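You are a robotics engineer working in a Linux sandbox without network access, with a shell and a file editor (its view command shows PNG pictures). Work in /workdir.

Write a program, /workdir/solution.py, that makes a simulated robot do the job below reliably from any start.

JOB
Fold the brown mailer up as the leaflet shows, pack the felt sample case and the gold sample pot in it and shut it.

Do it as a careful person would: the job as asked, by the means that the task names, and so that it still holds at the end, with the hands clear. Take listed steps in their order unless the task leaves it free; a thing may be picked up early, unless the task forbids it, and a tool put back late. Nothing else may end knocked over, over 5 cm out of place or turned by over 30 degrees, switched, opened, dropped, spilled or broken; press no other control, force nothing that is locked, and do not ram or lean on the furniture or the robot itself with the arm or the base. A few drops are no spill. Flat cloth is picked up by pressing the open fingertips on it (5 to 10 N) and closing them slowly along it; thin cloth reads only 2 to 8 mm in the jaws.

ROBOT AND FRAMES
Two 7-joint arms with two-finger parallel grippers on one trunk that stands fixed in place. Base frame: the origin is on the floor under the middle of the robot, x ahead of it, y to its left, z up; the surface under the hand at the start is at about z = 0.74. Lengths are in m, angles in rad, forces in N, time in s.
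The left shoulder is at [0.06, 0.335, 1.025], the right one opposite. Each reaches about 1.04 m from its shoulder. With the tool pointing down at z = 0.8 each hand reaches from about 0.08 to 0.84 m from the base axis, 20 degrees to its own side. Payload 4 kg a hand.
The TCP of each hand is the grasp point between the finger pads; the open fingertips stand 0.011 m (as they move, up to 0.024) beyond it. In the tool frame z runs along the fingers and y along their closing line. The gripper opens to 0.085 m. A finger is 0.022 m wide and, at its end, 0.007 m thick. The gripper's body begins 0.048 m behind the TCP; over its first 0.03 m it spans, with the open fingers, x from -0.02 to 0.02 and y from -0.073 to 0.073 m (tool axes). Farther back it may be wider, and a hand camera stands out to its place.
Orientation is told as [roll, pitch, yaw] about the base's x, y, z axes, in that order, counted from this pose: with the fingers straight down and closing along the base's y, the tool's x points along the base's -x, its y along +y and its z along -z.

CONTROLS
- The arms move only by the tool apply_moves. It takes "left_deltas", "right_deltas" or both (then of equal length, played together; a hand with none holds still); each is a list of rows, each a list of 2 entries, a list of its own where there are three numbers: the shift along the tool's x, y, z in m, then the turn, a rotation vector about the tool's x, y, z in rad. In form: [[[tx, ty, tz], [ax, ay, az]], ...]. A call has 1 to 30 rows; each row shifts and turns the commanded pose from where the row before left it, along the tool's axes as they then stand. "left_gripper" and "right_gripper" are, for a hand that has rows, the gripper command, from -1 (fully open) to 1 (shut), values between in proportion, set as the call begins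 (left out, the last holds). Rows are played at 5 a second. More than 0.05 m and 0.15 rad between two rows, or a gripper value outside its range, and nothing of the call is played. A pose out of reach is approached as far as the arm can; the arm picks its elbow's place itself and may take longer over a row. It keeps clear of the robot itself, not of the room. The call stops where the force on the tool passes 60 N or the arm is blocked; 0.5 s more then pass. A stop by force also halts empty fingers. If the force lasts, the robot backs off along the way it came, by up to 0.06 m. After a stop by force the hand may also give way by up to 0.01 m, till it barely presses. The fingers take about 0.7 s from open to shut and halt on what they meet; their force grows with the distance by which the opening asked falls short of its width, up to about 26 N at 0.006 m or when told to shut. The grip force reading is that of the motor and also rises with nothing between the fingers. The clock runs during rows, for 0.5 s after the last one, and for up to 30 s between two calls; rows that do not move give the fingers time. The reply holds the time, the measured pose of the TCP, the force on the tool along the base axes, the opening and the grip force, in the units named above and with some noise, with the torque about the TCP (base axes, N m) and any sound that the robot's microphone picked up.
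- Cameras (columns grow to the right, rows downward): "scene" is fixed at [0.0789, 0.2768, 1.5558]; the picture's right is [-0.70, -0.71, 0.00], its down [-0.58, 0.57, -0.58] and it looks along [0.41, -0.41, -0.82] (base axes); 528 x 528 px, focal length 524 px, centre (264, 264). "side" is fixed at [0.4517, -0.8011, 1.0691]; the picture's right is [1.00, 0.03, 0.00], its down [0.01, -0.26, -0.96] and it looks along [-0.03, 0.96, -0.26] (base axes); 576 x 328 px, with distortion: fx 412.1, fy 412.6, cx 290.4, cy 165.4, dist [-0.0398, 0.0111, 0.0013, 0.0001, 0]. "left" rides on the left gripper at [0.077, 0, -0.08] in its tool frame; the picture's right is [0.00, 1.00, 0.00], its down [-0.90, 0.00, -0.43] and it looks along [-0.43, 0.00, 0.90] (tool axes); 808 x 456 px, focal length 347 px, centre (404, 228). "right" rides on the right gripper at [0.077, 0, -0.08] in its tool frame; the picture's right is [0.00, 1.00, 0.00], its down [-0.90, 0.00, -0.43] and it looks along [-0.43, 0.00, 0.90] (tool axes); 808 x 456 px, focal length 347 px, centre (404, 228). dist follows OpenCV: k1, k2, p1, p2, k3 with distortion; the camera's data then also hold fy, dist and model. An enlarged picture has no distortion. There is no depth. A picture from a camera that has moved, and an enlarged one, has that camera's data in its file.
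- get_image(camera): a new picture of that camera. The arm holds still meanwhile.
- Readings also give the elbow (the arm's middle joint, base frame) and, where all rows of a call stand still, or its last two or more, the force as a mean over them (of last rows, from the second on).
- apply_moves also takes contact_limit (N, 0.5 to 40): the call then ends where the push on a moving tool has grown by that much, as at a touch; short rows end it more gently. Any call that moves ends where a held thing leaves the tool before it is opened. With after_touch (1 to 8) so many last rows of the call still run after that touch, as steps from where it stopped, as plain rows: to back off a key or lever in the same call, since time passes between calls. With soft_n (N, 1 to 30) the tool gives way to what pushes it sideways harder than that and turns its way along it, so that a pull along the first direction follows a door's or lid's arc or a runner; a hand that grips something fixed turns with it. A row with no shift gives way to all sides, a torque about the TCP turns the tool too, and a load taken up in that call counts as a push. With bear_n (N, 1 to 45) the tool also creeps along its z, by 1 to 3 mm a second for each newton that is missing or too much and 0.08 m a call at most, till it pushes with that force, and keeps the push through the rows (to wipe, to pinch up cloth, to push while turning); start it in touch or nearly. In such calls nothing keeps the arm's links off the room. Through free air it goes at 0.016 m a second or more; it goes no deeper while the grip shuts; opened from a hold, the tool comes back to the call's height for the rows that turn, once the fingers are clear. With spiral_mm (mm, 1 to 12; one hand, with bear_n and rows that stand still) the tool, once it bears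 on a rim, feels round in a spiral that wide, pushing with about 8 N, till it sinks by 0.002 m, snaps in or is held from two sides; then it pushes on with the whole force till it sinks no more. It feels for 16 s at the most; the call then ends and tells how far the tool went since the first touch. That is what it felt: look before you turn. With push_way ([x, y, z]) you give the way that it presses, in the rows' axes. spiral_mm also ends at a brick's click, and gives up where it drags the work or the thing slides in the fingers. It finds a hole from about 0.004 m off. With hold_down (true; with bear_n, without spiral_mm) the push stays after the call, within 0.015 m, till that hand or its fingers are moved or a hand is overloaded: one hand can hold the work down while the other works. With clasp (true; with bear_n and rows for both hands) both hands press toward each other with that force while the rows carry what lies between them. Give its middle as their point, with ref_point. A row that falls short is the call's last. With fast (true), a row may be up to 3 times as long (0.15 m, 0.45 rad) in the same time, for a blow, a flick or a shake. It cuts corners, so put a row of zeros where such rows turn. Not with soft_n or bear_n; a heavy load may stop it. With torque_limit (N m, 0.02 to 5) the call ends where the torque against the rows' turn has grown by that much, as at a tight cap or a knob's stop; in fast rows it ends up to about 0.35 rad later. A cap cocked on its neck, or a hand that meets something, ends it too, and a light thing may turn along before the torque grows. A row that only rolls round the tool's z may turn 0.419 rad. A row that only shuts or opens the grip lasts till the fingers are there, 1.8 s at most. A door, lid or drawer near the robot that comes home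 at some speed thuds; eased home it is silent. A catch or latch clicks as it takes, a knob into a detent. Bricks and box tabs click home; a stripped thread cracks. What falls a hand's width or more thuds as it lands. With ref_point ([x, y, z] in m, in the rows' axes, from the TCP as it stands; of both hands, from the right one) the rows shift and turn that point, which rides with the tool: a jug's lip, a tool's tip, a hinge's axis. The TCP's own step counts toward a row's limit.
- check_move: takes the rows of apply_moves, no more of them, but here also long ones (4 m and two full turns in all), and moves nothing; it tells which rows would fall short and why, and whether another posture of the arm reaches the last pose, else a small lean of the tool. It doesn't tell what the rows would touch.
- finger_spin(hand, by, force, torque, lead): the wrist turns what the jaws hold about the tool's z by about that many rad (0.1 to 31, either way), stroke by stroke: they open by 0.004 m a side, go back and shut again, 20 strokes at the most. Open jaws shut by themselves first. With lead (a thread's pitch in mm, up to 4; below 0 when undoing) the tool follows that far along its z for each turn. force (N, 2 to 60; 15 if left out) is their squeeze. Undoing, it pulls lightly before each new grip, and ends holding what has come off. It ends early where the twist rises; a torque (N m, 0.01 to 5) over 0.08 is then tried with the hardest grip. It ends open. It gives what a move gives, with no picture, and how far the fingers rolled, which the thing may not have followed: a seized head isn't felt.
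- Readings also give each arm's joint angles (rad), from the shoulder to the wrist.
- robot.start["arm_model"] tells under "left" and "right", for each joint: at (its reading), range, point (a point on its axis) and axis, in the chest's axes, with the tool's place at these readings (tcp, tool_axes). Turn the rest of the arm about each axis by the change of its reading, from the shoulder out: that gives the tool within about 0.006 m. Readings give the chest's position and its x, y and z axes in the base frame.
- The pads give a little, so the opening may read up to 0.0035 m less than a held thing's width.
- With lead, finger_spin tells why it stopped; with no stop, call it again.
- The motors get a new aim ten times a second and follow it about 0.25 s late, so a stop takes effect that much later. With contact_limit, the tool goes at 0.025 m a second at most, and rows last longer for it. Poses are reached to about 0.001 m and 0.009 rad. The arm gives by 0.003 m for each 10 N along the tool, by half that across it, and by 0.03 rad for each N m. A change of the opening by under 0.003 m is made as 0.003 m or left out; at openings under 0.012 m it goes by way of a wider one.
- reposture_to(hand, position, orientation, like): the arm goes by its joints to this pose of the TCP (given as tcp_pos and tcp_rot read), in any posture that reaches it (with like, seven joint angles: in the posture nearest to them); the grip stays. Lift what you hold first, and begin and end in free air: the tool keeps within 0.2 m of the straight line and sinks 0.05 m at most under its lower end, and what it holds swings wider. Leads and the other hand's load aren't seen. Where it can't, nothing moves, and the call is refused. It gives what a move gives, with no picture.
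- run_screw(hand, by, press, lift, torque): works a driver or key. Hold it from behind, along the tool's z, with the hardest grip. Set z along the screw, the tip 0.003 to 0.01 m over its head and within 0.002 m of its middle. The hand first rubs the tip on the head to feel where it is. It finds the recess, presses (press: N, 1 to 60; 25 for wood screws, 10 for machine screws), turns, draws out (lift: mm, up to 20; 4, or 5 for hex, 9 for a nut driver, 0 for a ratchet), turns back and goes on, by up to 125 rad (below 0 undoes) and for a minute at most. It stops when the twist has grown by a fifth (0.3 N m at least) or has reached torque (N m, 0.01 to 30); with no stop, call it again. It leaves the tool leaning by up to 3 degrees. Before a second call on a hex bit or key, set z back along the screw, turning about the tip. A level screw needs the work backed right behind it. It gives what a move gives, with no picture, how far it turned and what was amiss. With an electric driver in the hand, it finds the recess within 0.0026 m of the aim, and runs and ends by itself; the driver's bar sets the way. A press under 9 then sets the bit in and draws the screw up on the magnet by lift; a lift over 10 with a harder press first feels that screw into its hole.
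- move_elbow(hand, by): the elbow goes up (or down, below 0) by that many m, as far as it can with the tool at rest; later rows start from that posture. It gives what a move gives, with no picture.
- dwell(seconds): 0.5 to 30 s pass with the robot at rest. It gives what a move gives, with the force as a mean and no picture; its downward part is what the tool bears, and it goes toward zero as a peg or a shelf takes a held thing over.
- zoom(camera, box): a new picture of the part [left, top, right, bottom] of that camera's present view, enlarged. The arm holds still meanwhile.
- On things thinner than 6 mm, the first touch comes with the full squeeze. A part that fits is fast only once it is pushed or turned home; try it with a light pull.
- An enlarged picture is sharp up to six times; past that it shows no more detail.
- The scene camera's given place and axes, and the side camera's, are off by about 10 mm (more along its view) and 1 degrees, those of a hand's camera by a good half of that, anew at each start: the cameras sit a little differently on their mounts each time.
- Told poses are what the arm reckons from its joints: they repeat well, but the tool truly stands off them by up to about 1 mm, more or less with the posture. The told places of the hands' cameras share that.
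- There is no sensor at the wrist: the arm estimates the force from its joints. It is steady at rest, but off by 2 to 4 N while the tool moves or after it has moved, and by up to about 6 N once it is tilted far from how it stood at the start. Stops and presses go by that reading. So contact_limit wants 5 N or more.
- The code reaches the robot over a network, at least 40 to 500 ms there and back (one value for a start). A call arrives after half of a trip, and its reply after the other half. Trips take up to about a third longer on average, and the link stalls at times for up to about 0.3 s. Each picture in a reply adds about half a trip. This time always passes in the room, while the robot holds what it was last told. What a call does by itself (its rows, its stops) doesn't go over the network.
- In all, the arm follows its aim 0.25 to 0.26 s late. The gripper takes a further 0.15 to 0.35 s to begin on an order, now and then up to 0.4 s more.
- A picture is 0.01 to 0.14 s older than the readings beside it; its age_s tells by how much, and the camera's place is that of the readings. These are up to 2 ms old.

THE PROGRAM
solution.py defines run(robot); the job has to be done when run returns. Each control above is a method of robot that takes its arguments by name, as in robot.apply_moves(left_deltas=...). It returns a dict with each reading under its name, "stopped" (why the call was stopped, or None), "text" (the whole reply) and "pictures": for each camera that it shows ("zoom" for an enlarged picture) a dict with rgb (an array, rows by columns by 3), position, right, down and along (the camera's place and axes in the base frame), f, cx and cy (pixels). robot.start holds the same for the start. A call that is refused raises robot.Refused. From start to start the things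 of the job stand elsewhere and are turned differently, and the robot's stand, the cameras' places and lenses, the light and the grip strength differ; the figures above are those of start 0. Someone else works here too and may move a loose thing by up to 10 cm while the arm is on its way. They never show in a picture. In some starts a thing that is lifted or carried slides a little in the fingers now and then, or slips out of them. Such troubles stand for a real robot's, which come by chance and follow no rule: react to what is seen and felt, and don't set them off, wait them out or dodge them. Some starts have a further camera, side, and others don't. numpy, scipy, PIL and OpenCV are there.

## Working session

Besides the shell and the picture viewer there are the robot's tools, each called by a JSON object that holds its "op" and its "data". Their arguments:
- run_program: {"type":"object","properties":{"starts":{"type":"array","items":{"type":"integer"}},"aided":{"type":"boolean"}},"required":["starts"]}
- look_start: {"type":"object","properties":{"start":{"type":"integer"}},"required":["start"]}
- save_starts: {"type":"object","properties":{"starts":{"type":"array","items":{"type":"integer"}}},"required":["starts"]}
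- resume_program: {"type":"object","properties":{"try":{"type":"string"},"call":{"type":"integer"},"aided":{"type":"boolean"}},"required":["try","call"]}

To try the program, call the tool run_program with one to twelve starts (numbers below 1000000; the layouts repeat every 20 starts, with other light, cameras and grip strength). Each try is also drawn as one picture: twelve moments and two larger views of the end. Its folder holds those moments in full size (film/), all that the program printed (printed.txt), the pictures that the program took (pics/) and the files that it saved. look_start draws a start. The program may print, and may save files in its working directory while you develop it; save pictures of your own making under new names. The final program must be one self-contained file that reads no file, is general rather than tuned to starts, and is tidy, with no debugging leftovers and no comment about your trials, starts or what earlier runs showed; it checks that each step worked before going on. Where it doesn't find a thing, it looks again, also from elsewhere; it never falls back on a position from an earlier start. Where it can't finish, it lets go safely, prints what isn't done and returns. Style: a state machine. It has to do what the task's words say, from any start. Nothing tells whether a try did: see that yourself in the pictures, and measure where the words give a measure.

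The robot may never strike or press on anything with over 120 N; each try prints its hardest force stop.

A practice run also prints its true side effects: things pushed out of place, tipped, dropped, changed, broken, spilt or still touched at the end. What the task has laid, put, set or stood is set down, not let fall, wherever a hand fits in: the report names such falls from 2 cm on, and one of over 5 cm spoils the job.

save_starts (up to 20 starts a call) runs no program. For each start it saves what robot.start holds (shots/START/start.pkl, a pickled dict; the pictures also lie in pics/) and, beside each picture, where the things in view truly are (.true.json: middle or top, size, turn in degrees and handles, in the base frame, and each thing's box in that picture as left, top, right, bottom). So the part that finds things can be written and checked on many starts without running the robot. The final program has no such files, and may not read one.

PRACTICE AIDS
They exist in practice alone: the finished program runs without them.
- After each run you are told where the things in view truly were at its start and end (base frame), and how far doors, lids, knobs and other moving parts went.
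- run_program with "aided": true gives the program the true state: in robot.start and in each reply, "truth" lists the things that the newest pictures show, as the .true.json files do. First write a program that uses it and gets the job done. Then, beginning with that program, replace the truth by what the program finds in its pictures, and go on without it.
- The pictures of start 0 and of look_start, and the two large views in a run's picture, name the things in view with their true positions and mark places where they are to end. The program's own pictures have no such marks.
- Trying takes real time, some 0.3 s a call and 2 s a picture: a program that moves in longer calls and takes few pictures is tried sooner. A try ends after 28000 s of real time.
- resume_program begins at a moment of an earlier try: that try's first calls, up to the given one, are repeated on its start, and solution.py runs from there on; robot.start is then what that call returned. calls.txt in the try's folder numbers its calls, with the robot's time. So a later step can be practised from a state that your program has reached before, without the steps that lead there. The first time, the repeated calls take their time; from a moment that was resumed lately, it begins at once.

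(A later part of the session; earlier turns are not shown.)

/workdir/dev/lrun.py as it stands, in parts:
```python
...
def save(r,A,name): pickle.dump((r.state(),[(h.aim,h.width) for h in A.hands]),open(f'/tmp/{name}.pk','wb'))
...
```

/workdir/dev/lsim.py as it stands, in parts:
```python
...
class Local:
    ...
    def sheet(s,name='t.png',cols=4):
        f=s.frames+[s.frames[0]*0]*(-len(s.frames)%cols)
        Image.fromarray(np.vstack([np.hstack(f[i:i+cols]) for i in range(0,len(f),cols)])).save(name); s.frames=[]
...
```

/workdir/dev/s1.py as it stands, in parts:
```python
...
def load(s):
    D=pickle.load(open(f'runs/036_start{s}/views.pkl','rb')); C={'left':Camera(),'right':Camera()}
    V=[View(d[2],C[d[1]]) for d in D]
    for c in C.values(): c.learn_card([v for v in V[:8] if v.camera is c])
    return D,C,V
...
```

```bash
cd /workdir; awk '/#274/,/#345/' runs/041_start202/log.txt | grep -v "see #" | sed -E 's/ l(fe|be)-?[0-9]+//g; s/ tuck4//' | cut -c1-170 | sed -n '1,4p;9,24p'; echo; for r in 208 216; do grep -E "^ +(shut|press) " runs/041_start$r/log.txt | head -9 | sed -E 's/ l(fe|be)-?[0-9]+//g; s/ r(fe|be)(89|90)//g; s/ tuck[0-9]//'| cut -c1-170; done
```

```text
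  roll     #274 t476 [461 -60] -89.0 0 front82 back80 rfe96 rbe96 rout91 rtop67 rin67 L[-2,2,32]w0 R[1,-3,3]w36 E250 q6 [ 0.5 -0.4]
  shut     #279 t483 [461 -60] -89.0 0 front82 back82 rfe90 rbe90 rout90 rtop65 rin115 L[-2,2,32]w0 R[0,-3,-5]w9 E250 q6 [ 0.5 -0.6]
  press    #286 t493 [460 -61] -89.0 1 front82 back82 rfe89 rbe89 rout89 rtop70 rin102 L[-2,5,19]w0 R[2,-2,-1]w15 E268 q6 [-0.4 -0.5]
  press    #289 t498 [462 -61] -90.0 3 front83 back82 rfe90 rbe90 rout90 rtop70 rin109 L[-4,6,26]w0 R[2,-3,-2]w14 E247 q6 [-0.5 -0.5]
  press    #304 t520 [470 -66] -93.0 0 front83 back83 rfe90 rbe90 rout90 rtop65 rin115 L[-6,13,36]w0 R[2,-5,0]w15 E217 q6 [-0.6 -0.6]
TROUBLE the tabs did not click
trouble    #315 t534 [ 389 -143] -81.0 40 front82 back82 rfe89 rbe89 rout87 rtop50 rin92 L[1,0,0]w0 R[1,2,-1]w30 E283 q6 [-0.6 -0.6]
    q [ 0.2  0.7 -0.6  1.8  0.7  0.4  1.8] [-0.6  0.5 -1.2  2.3 -2.2 -0.6  1.9]
  # 322 repost r E 347 [-1.   0.2 -1.2  2.4  0.4  0.3 -0.5]
TROUBLE the mailer is not in sight
trouble    #350 t657 [ 282 -140] -70.0 80 front82 back81 rfe80 rbe79 rout50 rtop39 rin70 L[2,0,0]w85 R[0,1,-2]w85 E350 q6 [ 0.5 -1. ]
    q [ 0.2  0.1 -0.3  1.9  0.3  1.  -0.6] [-0.7 -0.  -0.8  2.   0.1  0.9 -0.1]
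  # 363 move_e l E 286 [ 0.4  0.3 -0.3  1.6  0.1  1.2  2.4]
TROUBLE the mailer is not in sight
trouble    #380 t777 [ 282 -140] -70.0 80 front82 back81 rfe80 rbe79 rout50 rtop39 rin70 L[1,0,0]w85 R[0,1,-2]w85 E382 q6 [0.9 0.9]
    q [ 0.7  0.1  0.2  2.   0.2  1.  -0.5] [-0.8  0.  -0.8  2.   0.1  0.9 -0.1]
TROUBLE the mailer is not in sight
trouble    #410 t900 [ 282 -140] -70.0 80 front82 back81 rfe80 rbe79 rout50 rtop39 rin70 L[1,-1,0]w85 R[2,1,-2]w85 E327 q6 [0.9 0.9]
    q [ 0.4  0.  -0.   2.   0.2  0.9 -0.6] [-0.8  0.  -0.8  2.   0.1  0.9 -0.1]
TROUBLE the mailer is not in sight

  shut     #221 t343 [451 -60] -89.0 0 front82 back81 rout90 rtop63 rin116 L[-3,4,32]w0 R[1,-7,3]w9 E242 q6 [ 0.5 -0.5]
  press    #228 t353 [451 -59] -88.0 1 front82 back82 rout90 rtop65 rin110 L[-4,4,18]w0 R[1,-5,3]w13 E261 q6 [-0.5 -0.4]
  press    #231 t357 [452 -59] -89.0 3 front82 back82 rout90 rtop70 rin104 L[-4,5,26]w0 R[2,-4,2]w14 E232 q6 [-0.5 -0.4]
  press    #234 t361 [453 -60] -90.0 4 front83 back83 rout90 rtop80 rin99 L[-4,4,31]w0 R[1,-4,1]w15 E231 q6 [-0.6 -0.4]
  press    #237 t364 [454 -60] -90.0 2 front87 back87 rout90 rtop95 rin86 L[-3,4,27]w0 R[2,-4,0]w14 E230 q6 [-0.6 -0.4]
  shut     #325 t515 [454 -55] -89.0 0 front88 back88 rout89 rtop89 rin91 lout89 ltop92 lin71 L[-1,-2,-2]w20 R[2,0,32]w0 E97 q6 [0.2 1.3]
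  shut     #328 t520 [454 -55] -89.0 0 front88 back88 rout89 rtop89 rin91 lout90 ltop71 lin109 L[-1,3,-1]w9 R[2,0,33]w0 E101 q6 [0.2 1.3]
  press    #334 t528 [453 -56] -89.0 1 front89 back89 rtop88 rin91 lout90 ltop86 lin94 L[-1,1,-2]w14 R[1,-4,23]w0 E95 q6 [0.2 0.8]
  shut     #269 t408 [461 -62] -90.0 0 front81 back81 rout90 rtop59 rin120 L[-5,5,33]w0 R[1,-5,-1]w9 E250 q6 [0.5 0.1]
  press    #276 t417 [460 -60] -89.0 0 front82 back82 rout90 rtop61 rin110 L[-3,2,13]w0 R[1,0,-2]w14 E267 q6 [-0.5  0.1]
  press    #279 t421 [460 -60] -89.0 3 front82 back82 rout90 rtop70 rin103 L[-4,2,27]w0 R[2,-1,-1]w15 E241 q6 [-0.5  0.1]
  press    #282 t425 [461 -60] -89.0 3 front83 back83 rout90 rtop75 rin104 L[-5,3,31]w0 R[1,-2,-1]w14 E240 q6 [-0.5  0.1]
  press    #285 t429 [462 -60] -89.0 4 front83 back83 rout90 rtop80 rin99 L[-5,4,37]w0 R[1,-4,0]w15 E240 q6 [-0.5  0.1]
  press    #288 t432 [463 -60] -90.0 3 front88 back88 rout90 rtop83 rin98 L[-2,2,28]w0 R[1,-3,-2]w15 E239 q6 [-0.5  0.1]
  shut     #379 t582 [464 -56] -89.0 0 front87 back87 rout90 rtop81 rin98 lout90 ltop72 lin109 L[-1,-1,0]w9 R[-1,-1,30]w0 E41 q6 [0.2 1.1]
  press    #385 t590 [463 -57] -89.0 1 front89 back89 rtop81 rin98 lout90 ltop86 lin94 L[-1,-1,-3]w14 R[-1,-2,23]w0 E39 q6 [0.3 0.7]
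```

View /workdir/runs/041_start202/sheet.jpg

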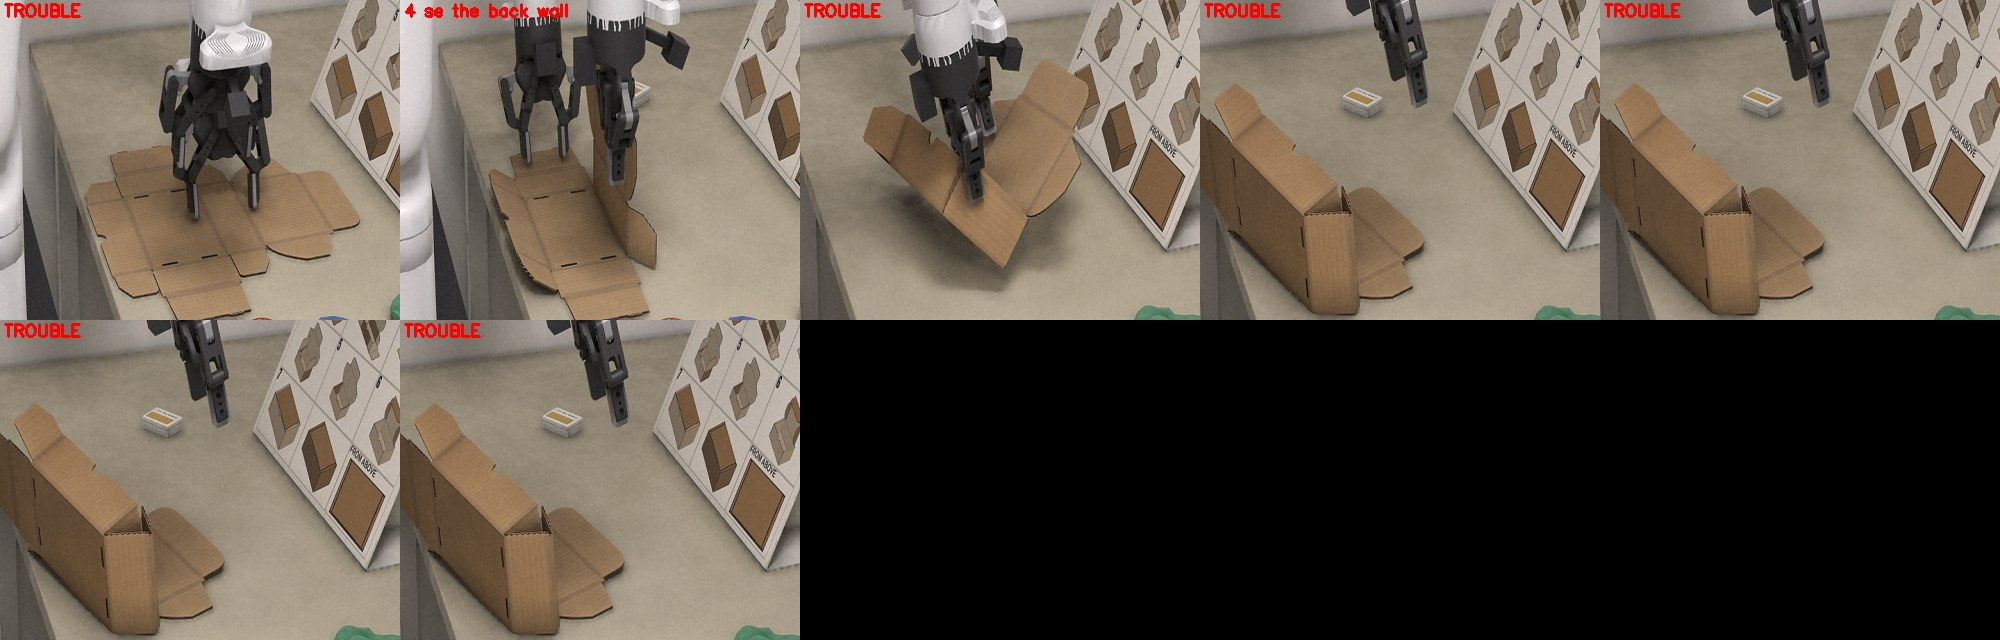

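```bash
cd /workdir; awk '/^8 /,/#440/' runs/041_start207/log.txt | bash /tmp/lg | sed -E 's/ tuck[0-9]//' | cut -c1-165 | head -52
```

```text
8 ight wall in #253 t442 [456 -56] -88.0 0 lbe-32 L[0,0,-2]w0 R[1,-1,0]w30 E274 q6 [-0.5 -0.4]
  # 255 repost r E 274 [-1.   0.2 -1.2  2.4  0.2  0.3 -0.3]
  # 259 repost l E 290 [ 0.7  0.2  0.2  2.3 -0.3  0.3 -0.3]
  # 274 the left upper arm leant on something, up to 41 N
  # 274 stopped in row 15 (left hand): the arm was blocked
TROUBLE stopped in row 15 (left hand): the arm was blocked
trouble    #275 t495 [455 -66] -87.0 0 lbe66 L[0,1,-1]w0 R[-1,-1,2]w0 E482 q6 [-0.4 -0.3]
    q [-0.4  1.1 -1.   2.2 -1.  -0.4 -0.6] [-0.3  1.5 -1.6  1.9  1.6  1.4  1.5]
  # 277 move_e l E 398 [-0.2  0.8 -0.6  2.2  0.8 -0.1 -2.5]
  # 279 move_e l E 379 [-0.2  0.7 -0.5  2.2  1.2 -0.2 -3. ]
  # 281 the left upper arm leant on something, up to 28 N
  # 281 stopped in row 2 (left hand): the arm was blocked (upper arm on something outside)
  # 282 the left upper arm leant on something, up to 24 N
  # 283 move_e l E 329 [ 0.   0.4 -0.3  2.  -0.5  0.5 -1.4]
  ear      #298 t542 [455 -66] -87.0 0 lfe148 lbe40 L[2,2,-1]w0 R[-4,-4,33]w0 E486 q6 [-0.3  1.4]
9 left ears in #302 t545 [455 -66] -87.0 0 lfe78 lbe40 L[0,2,-2]w0 R[-3,-3,32]w0 E315 q6 [0.3 1.4]
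  lifted   #310 t562 [455 -66] -87.0 0 lfe78 lbe40 lin62 L[-2,13,17]w86 R[-1,-3,32]w0 E272 q6 [0.5 1.4]
  pinched  #315 t570 [456 -66] -87.0 0 lfe78 lbe40 lout5 ltop12 lin72 L[2,1,-2]w3 R[-2,-3,33]w0 E316 q6 [0.4 1.4]
  raised   #318 t575 [456 -71] -86.0 11 back84 lfe78 lbe42 lout9 ltop117 lin-27 L[-1,27,-4]w24 R[-2,-14,30]w0 E274 q6 [0.3 1.4]
  regrip   #322 t582 [459 -79] -85.0 0 lfe78 lbe40 lin4 L[-1,1,-1]w0 R[-2,-7,31]w0 E269 q6 [0.3 1.4]
  bent     #324 t587 [459 -79] -85.0 0 lfe78 lbe40 ltop50 lin-2 L[0,0,1]w0 R[-2,-7,31]w0 E148 q6 [0.7 1.4]
  opened   #325 t589 [459 -79] -85.0 0 lfe78 lbe40 ltop41 lin-7 L[0,2,0]w24 R[-2,-6,31]w0 E141 q6 [0.7 1.4]
  pushed   #326 t591 [459 -79] -85.0 0 lfe78 lbe40 lin-5 L[-1,2,-1]w24 R[-2,-6,31]w0 E184 q6 [0.6 1.4]
  left     #327 t593 [459 -79] -85.0 0 lfe78 lbe40 L[0,2,-2]w24 R[-2,-6,31]w0 E211 q6 [0.8 1.4]
  outside  #328 t594 [459 -79] -85.0 0 lfe78 lbe40 lin-5 L[-1,1,-1]w48 R[-2,-6,31]w0 E341 q6 [0.7 1.4]
  # 332 move_e l E 339 [-0.   0.6 -0.3  2.1 -0.5  0.5  0.2]
  roll     #333 t601 [459 -79] -85.0 0 lfe78 ltop53 lin-5 L[-1,2,0]w48 R[-2,-6,31]w0 E363 q6 [0.4 1.4]
  roll     #339 t608 [459 -78] -85.0 0 lfe78 lbe40 ltop53 lin-5 L[-1,1,-2]w48 R[-2,-5,31]w0 E354 q6 [-0.   1.4]
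  roll     #343 t614 [459 -78] -85.0 0 lfe78 lbe40 ltop53 lin-5 L[0,2,-2]w36 R[-1,-5,30]w0 E349 q6 [-0.1  1.4]
  shut     #347 t619 [458 -73] -86.0 0 lbe40 ltop54 lin-5 L[1,-11,-2]w4 R[-2,1,32]w0 E26 q6 [0.3 1.3]
  press    #353 t629 [457 -72] -87.0 0 lfe72 lbe40 ltop54 lin-5 L[-2,2,-1]w14 R[0,0,1]w0 E29 q6 [0.3 0.9]
  press    #356 t634 [454 -67] -88.0 0 lfe80 lbe40 ltop54 lin-4 L[0,2,0]w14 R[1,1,1]w0 E29 q6 [0.3 0.9]
  press    #359 t639 [454 -66] -88.0 0 lfe80 lbe40 ltop54 lin-4 L[1,2,-1]w14 R[-2,-1,32]w0 E29 q6 [0.3 0.9]
  press    #362 t643 [454 -66] -88.0 0 lfe80 lbe40 ltop54 lin-4 L[-1,2,-1]w14 R[-1,1,37]w0 E29 q6 [0.3 0.8]
  press    #365 t647 [454 -66] -88.0 0 lfe80 lbe40 ltop54 lin-4 L[0,4,0]w14 R[-1,1,37]w0 E29 q6 [0.3 0.8]
  press    #368 t652 [454 -66] -88.0 0 lfe80 lbe40 ltop54 lin-4 L[0,2,0]w14 R[-1,1,36]w0 E28 q6 [0.3 0.8]
  press    #371 t656 [454 -66] -88.0 0 lfe80 lbe40 ltop54 lin-4 L[0,2,-1]w14 R[-1,1,36]w0 E29 q6 [0.3 0.8]
TROUBLE the tabs did not click
trouble    #382 t671 [453 -67] -89.0 0 lin-4 L[-1,2,1]w30 R[1,0,0]w0 E153 q6 [0.3 0.8]
    q [ 1.5  0.4  1.   2.2 -0.6  0.5 -0.1] [-0.4  1.3 -1.7  2.   1.5  1.2  1.5]
9 left ears in #388 t680 [453 -67] -89.0 0 lfe79 lbe40 lin-4 L[-1,1,-2]w30 R[1,0,-1]w0 E247 q6 [0.6 1.2]
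    see #391 True 1 [-0.3 -0.5 -0.3] n273 e0.8 b0.000 d0.2 1.5s ltop(0,54) lin(45,-4)
    see #396 True 1 [-0.3 -1.3 -0.2] n164 e0.9 b0.000 d0.2 2.2s lbe(87,40)
  lifted   #399 t701 [453 -67] -89.0 0 lfe97 lbe40 ltop65 L[-1,5,-3]w85 R[-3,-3,32]w0 E207 q6 [0.5 1.2]
  pinched  #403 t707 [453 -67] -89.0 0 lfe78 lbe40 ltop73 lin15 L[0,-2,-2]w3 R[-3,-2,32]w0 E105 q6 [0.8 1.2]
  raised   #405 t712 [455 -73] -90.0 10 back84 lfe78 lbe42 lout10 ltop121 lin-27 L[0,28,-5]w26 R[-1,-12,32]w0 E111 q6 [0.7 1.2]
  regrip   #409 t718 [458 -90] -87.0 0 lfe78 lbe40 lout3 ltop70 L[0,1,-2]w0 R[-2,-7,30]w0 E107 q6 [0.7 1.2]
  bent     #410 t721 [458 -90] -87.0 0 lfe78 lbe40 ltop43 lin-7 L[-1,2,0]w0 R[-2,-7,30]w0 E0 q6 [0.9 1.2]
  opened   #411 t723 [458 -90] -87.0 0 lfe78 lbe40 ltop38 lin-10 L[0,1,1]w24 R[-2,-7,30]w0 E0 q6 [0.9 1.2]
  pushed   #412 t726 [458 -90] -87.0 0 lfe78 lbe40 lin-5 L[-1,2,-2]w24 R[-2,-7,30]w0 E39 q6 [0.8 1.2]
  left     #413 t727 [458 -89] -87.0 0 lfe78 lbe40 L[1,1,-2]w24 R[-2,-7,30]w0 E59 q6 [1.  1.2]
  outside  #414 t729 [458 -89] -87.0 0 lfe78 lbe40 lin-5 L[0,2,-2]w48 R[-2,-7,33]w0 E173 q6 [1.  1.2]
```

```bash
cd /workdir; python - <<'E'
from PIL import Image
im=Image.open('runs/041_start207/sheet.jpg'); print(im.size); im.crop((400,0,2000,320)).save('t.png')
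E
awk '/^13 /,/^14 /' runs/041_start204/log.txt | bash /tmp/lg | cut -c1-165 | head -30
```

```text
(2000, 640)
13 d the lid up #403 t645 [458 -61] -88.0 0 L[-1,0,2]w85 R[1,0,0]w85 E286 q6 [0.6 1. ]
  behind   #413 t664 [458 -61] -88.0 0 L[-1,-1,2]w10 R[2,0,2]w0 E288 q6 [0.1 0.4]
  flat     #414 t668 [463 -59] -86.0 1 lid-14 rwing172 L[2,0,2]w10 R[-3,0,1]w0 E56 q6 [0.2 0.2]
  wing     #415 t671 [459 -61] -88.0 0 rwing91 L[-2,-2,2]w10 R[2,0,0]w0 E56 q6 [0.1 0.8]
  behind   #425 t688 [459 -60] -88.0 0 rwing91 L[-1,0,1]w0 R[0,1,0]w10 E321 q6 [ 0.1 -0.2]
  # 428 move_e l E 333 [ 0.   0.6 -0.7  2.1 -1.9 -0.1  1.4]
  flat     #430 t696 [463 -61] -90.0 1 lid-14 rwing91 lwing172 L[-5,0,0]w0 R[2,-1,2]w10 E359 q6 [-0.3 -0.2]
  # 433 move_e l E 414 [-0.3  0.7 -0.9  2.1 -2.5 -0.1  2.1]
TROUBLE the left elbow gets too far out
trouble    #434 t701 [459 -60] -88.0 0 rwing91 lwing98 L[1,-2,2]w0 R[-1,0,0]w10 E444 q6 [-0.2 -0.2]
    q [-0.3  0.7 -0.9  2.1 -2.5 -0.1  2.1] [ 1.   0.7  0.6  2.4  0.4 -0.2 -1. ]
  # 436 move_e l E 428 [-0.4  0.6 -0.9  2.1 -3.1 -0.1  2.7]
  # 440 move_e l E 452 [-0.6  0.6 -1.2  2.  -3.  -0.4  2.5]
  # 444 repost l E 281 [ 1.1  0.1  0.6  2.4 -0.   0.3 -0.5]
    see #450 True 1 [ 0.1 -0.6 -0.1] n297 e1.0 b0.001 d0.2 0.9s rwing(80,91)
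    see #452 True 1 [ 0.  -0.5 -0. ] n295 e1.0 b0.001 d0.2 0.8s rwing(80,91)
14 the wings in #452 t728 [459 -60] -88.0 0 rwing91 lwing93 L[-2,0,1]w85 R[0,0,1]w85 E461 q6 [-0.6 -0.2]
```

View /workdir/t.png

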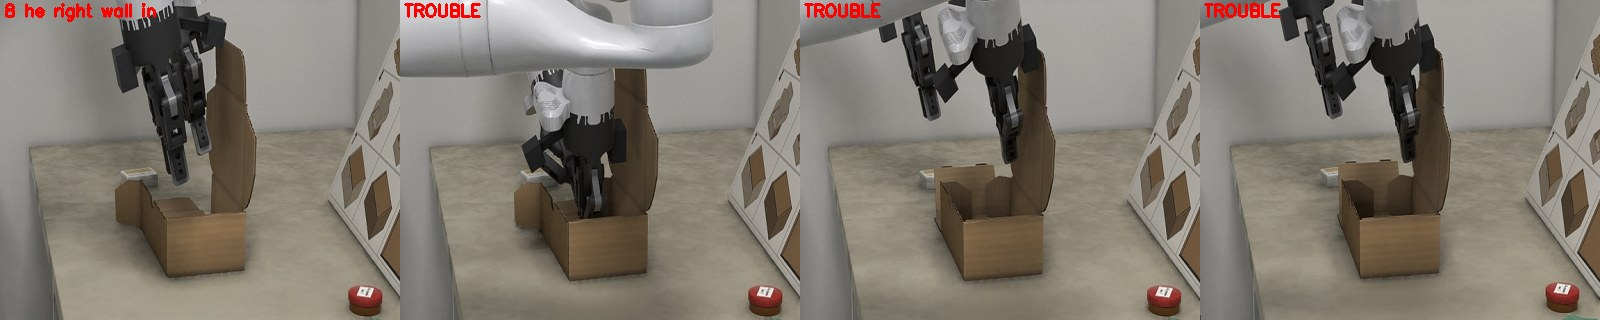

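```bash
cd /workdir; for r in runs/041_start20[14678] runs/041_start21*; do echo "$r: $(awk '/^8 /,/^9 /' $r/log.txt | grep -v 'see #' | grep -v ' r E' | head -9| sed -E 's/^ *# *[0-9]+ (repost|move_e) l /\1 /; s/ +#[0-9]+ t.* E([0-9]+) q6 \[ ?([-0-9.]+) .*/ E\1 q\2/; s/  +/ /g' | cut -c1-60 | tr '\n' '|')"; echo "     $(awk '/^13 /,/^14 /' $r/log.txt | grep -v 'see #' | grep -v ' r E' | sed -n '5,11p' | sed -E 's/^ *# *[0-9]+ (repost|move_e) l /\1 /; s/ +#[0-9]+ t.* E([0-9]+) q6 \[ ?([-0-9.]+) .*/ E\1 q\2/; s/  +/ /g' | cut -c1-60 | tr '\n' '|')"; done; sed -n 259,276p runs/041_start207/calls.txt | cut -c1-150; ls dev/*.py | tr '\n' ' '
```

```text
runs/041_start201: 8 ight wall in E275 q-0.5|repost E 290 [ 0.7 0.2 0.2 2.3 -0.3 0.3 -0.3]| ear E305 q0.3|repost E 285 [ 1. 0.1 0.6 2.4 -0.1 0.3 -2. ]| ear E346 q-0.4|9 left ears in E312 q0.3|
      behind E319 q0.1| flat E346 q0.1| wing E337 q0.5|14 the wings in E337 q0.7|
runs/041_start204: 8 ight wall in E270 q-0.5|repost E 290 [ 0.7 0.2 0.2 2.3 -0.2 0.3 -0.3]| ear E303 q0.3|repost E 284 [ 1.1 0.1 0.6 2.4 -0. 0.3 -2.1]| ear E343 q-0.4|9 left ears in E312 q0.3|
      behind E321 q0.1|move_e E 333 [ 0. 0.6 -0.7 2.1 -1.9 -0.1 1.4]| flat E359 q-0.3|move_e E 414 [-0.3 0.7 -0.9 2.1 -2.5 -0.1 2.1]|TROUBLE the left elbow gets too far out|trouble E444 q-0.2| q [-0.3 0.7 -0.9 2.1 -2.5 -0.1 2.1] [ 1. 0.7 0.6 2.4 0.4 -0|
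runs/041_start206: 8 ight wall in E273 q-0.6|repost E 291 [ 0.9 0.1 0.4 2.3 -0.3 0.3 -0.3]| ear E308 q0.3|move_e E 308 [ 0.6 0.1 0.1 2.4 -2.9 -0.3 0.8]|repost E 293 [ 1. 0.1 0.5 2.4 0. 0.3 -2.1]| ear E359 q-0.4|9 left ears in E319 q0.3|
      behind E303 q0.1| flat E298 q0.2| wing E324 q0.5|TROUBLE a wing did not stay|trouble E324 q0.8| q [ 0.6 0.3 0.4 1.7 -0.4 1.2 -1.6] [-0.1 0.2 -0.1 1.7 -0.3 | behind E303 q0.1|
runs/041_start207: 8 ight wall in E274 q-0.5|repost E 290 [ 0.7 0.2 0.2 2.3 -0.3 0.3 -0.3]| # 274 the left upper arm leant on something, up to 41 N| # 274 stopped in row 15 (left hand): the arm was blocked; t|TROUBLE stopped in row 15 (left hand): the arm was blocked; |trouble E482 q-0.4| q [-0.4 1.1 -1. 2.2 -1. -0.4 -0.6] [-0.3 1.5 -1.6 1.9 1.6 1|move_e E 398 [-0.2 0.8 -0.6 2.2 0.8 -0.1 -2.5]|move_e E 379 [-0.2 0.7 -0.5 2.2 1.2 -0.2 -3. ]|
     
runs/041_start208: 8 ight wall in E283 q-0.5|repost E 289 [ 0.8 0.1 0.3 2.3 -0.3 0.3 -0.3]| ear E313 q0.3|move_e E 337 [-0. 0.3 -0.6 2.3 -2.4 -0.3 0.3]|repost E 289 [ 1. 0.1 0.5 2.4 -0. 0.3 -2.1]| ear E357 q-0.5|9 left ears in E320 q0.3|
      behind E318 q0.1| flat E345 q0.1| wing E339 q0.5|14 the wings in E339 q0.8|
runs/041_start216: 8 ight wall in E283 q-0.5|repost E 286 [ 0.7 0.2 0.2 2.3 -0.3 0.3 -0.3]| ear E309 q0.3|repost E 286 [ 0.9 0.1 0.5 2.4 -0. 0.3 -2. ]| ear E350 q-0.4|9 left ears in E320 q0.3|
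      behind E339 q0.1|move_e E 286 [ 0.2 0.6 -0.1 2.1 -1.4 0.5 1. ]| flat E358 q0.2| wing E308 q0.7|TROUBLE a wing did not stay|trouble E307 q0.9| q [ 0.7 0.3 0.6 1.7 -0.5 1.2 -1.6] [ 0.7 0.4 0.9 1.7 -0.6 1|
runs/041_start217: 8 ight wall in E291 q-0.6|repost E 289 [ 0.7 0.2 0.2 2.3 -0.3 0.3 -0.3]| ear E319 q0.3|repost E 289 [ 1. 0.1 0.5 2.4 0. 0.3 -2.1]| ear E354 q-0.5|9 left ears in E319 q0.3|
      behind E325 q0.1|move_e E 310 [ 0.1 0.6 -0.3 2.1 -1.5 0.3 1. ]| flat E362 q0.2| wing E319 q0.6|14 the wings in E319 q0.8|13 d the lid up E276 q1.1| behind E304 q0.|
259 464.7 s reposture_to
260 466.3 s apply_moves
261 468.3 s apply_moves
262 470.7 s apply_moves
263 471.9 s apply_moves
264 474.5 s apply_moves
265 474.8 s get_image
266 475.4 s get_image
267 478.9 s apply_moves
268 481.0 s apply_moves
269 482.5 s apply_moves
270 482.8 s get_image
271 483.2 s get_image
272 488.4 s apply_moves
273 489.4 s apply_moves
274 494.7 s apply_moves
275 495.0 s zoom
276 496.3 s apply_moves
dev/base.py dev/build.py dev/e1.py dev/e2.py dev/e3.py dev/e4.py dev/ed.py dev/fold.py dev/geo.py dev/handpics.py dev/ik.py dev/job.py dev/k1.py dev/k2.py dev/k3.py dev/k4.py dev/k5.py dev/k6.py dev/l1.py dev/l2.py dev/l3.py dev/l4.py dev/l45.py dev/l5.py dev/l6.py dev/lay.py dev/lj.py dev/lrun.py dev/lsim.py dev/motion.py dev/real.py dev/rect.py dev/rect2.py dev/rj.py dev/s1.py dev/s2.py dev/s3.py dev/s4.py dev/seat.py dev/seq.py dev/sight.py dev/t1.py dev/t2.py dev/t3.py dev/v1.py dev/v2.py dev/wall.py 
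```

```bash
cd /workdir; for r in runs/038_start1* runs/041_start2*; do echo "${r:14}: $(awk '/^2 /,/^3 /' $r/log.txt | grep -E 'lifted' | sed -E 's/.*t[0-9]+ \[ ?([0-9]+) +(-?[0-9]+)\] ([-0-9.]+) [0-9]+ (front[0-9]+)?.* R(\[[^]]*\]).*q6 .* (.*)\]/x\1 \4 \5 q\6/' | tr '\n' '|') near $(python - <<E
import pickle
c=pickle.load(open('$r/state2.pkl','rb'))[6]; print(c['near'])
E
)"; done; awk '/^15 /,/#502/' runs/041_start217/log.txt | sed -E 's/ [lr](fe|be|out|top|in|wing)[0-9]+//g; s/ (back|front)(8[6-9]|9[01])//g' | cut -c1-150 | grep -v "move_e" | head -16
```

```text
120: x375 front56 [-11,-2,10] q0.2| near 255.0
123: x376 front58 [-12,-2,8] q0.2| near 300.0
125: x371  [-1,1,0] q0.2|x377 front61 [-7,0,2] q0.2| near 300.0
135: x378  [-1,1,-2] q0.2|x382 front54 [-14,-5,12] q0.2| near 250.0
136: x370  [-3,-1,-1] q0.2|x376 front54 [-16,-5,10] q0.2| near 250.0
137: x376 front59 [-12,-5,9] q0.2| near 300.0
201: x381 front62 [-6,-3,3] q0.2| near 300.0
202: x366  [0,1,0] q0.2|x367  [-1,0,0] q0.2|x353 front63 [-6,1,1] q0.2| near 250.0
204: x376 front63 [-6,-1,3] q0.2| near 300.0
206: x351 front57 [-14,-4,13] q0.2| near 205.0
207: x370  [0,0,-1] q0.2|x375 front55 [-15,-5,13] q0.2| near 250.0
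208: x377 front57 [-12,-4,14] q0.2| near 250.0
216: x370  [0,1,1] q0.2|x371  [-1,0,-1] q0.2|x354 front64 [-6,0,1] q0.2| near 250.0
217: x375 front63 [-6,-2,4] q0.2| near 300.0
15 he tuck flap #466 t850 [458 -57] -91.0 0 lid-7 tuck44 L[1,1,-2]w85 R[-3,1,0]w85 E250 q6 [0.1 0. ]
    see #469 True 1 [-0.3  0.2 -0.3] n312 e0.8 b0.001 d0.2 0.6s
    see #472 True 1 [ 1.   0.5 -1.2] n204 e0.7 b0.000 d0.3 0.6s
  closing  #474 t872 [461 -56] -91.0 0 lid51 tuck104 L[3,1,-2]w0 R[-6,2,6]w64 E298 q6 [0.3 1. ]
  bent     #476 t874 [461 -56] -91.0 0 lid51 tuck116 L[4,1,-2]w0 R[-5,2,6]w64 E299 q6 [1. 1.]
  closing  #477 t876 [459 -56] -91.0 0 lid56 tuck118 L[2,1,-1]w0 R[1,0,6]w64 E298 q6 [1.  0.6]
  pressed  #479 t880 [439 -55] -91.0 0 lid71 tuck108 L[0,0,-2]w0 R[2,-3,21]w87 E298 q6 [1.  0.6]
    see #487 True 2 [-0.   0.8 -0.1] n478 e0.6 b0.000 d0.2 1.7s
TROUBLE the lid did not stay shut
trouble    #489 t896 [432 -56] -92.0 0 L[0,-1,-1]w85 R[-1,1,0]w85 E298 q6 [1.  0.6]
    q [ 0.7  0.3  0.5  1.7 -0.4  1.2 -1.5] [-2.5 -0.3 -2.2  1.8 -0.5  1.3 -1.2]
    see #495 True 1 [-0.5  0.8 -0.2] n432 e0.6 b0.000 d0.2 0.9s rwing(70,91)
  held     #499 t913 [432 -55] -92.0 0 lid63 tuck103 L[-1,1,-1]w85 R[-2,-2,21]w0 E262 q6 [1.2 0.4]
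  before   #500 t917 [432 -55] -92.0 0 lid48 tuck89 L[0,0,0]w0 R[-1,-1,21]w0 E103 q6 [0.3 1.4]
  back     #502 t922 [434 -56] -93.0 0 lid-31 tuck49 L[-1,0,-1]w0 R[-1,-1,22]w0 E145 q6 [0.8 1.4]
15 he tuck flap #579 t1060 [435 -56] -93.0 0 lid-4 tuck54 L[0,1,0]w85 R[-2,-1,-1]w85 E0 q6 [9 9]
```

```bash
cd /workdir; python - <<'E'
from PIL import Image
im=Image.open('runs/041_start217/sheet.jpg'); print(im.size); im.crop((0,320,2000,640)).save('t.png')
E
```

```text
(2000, 640)
```

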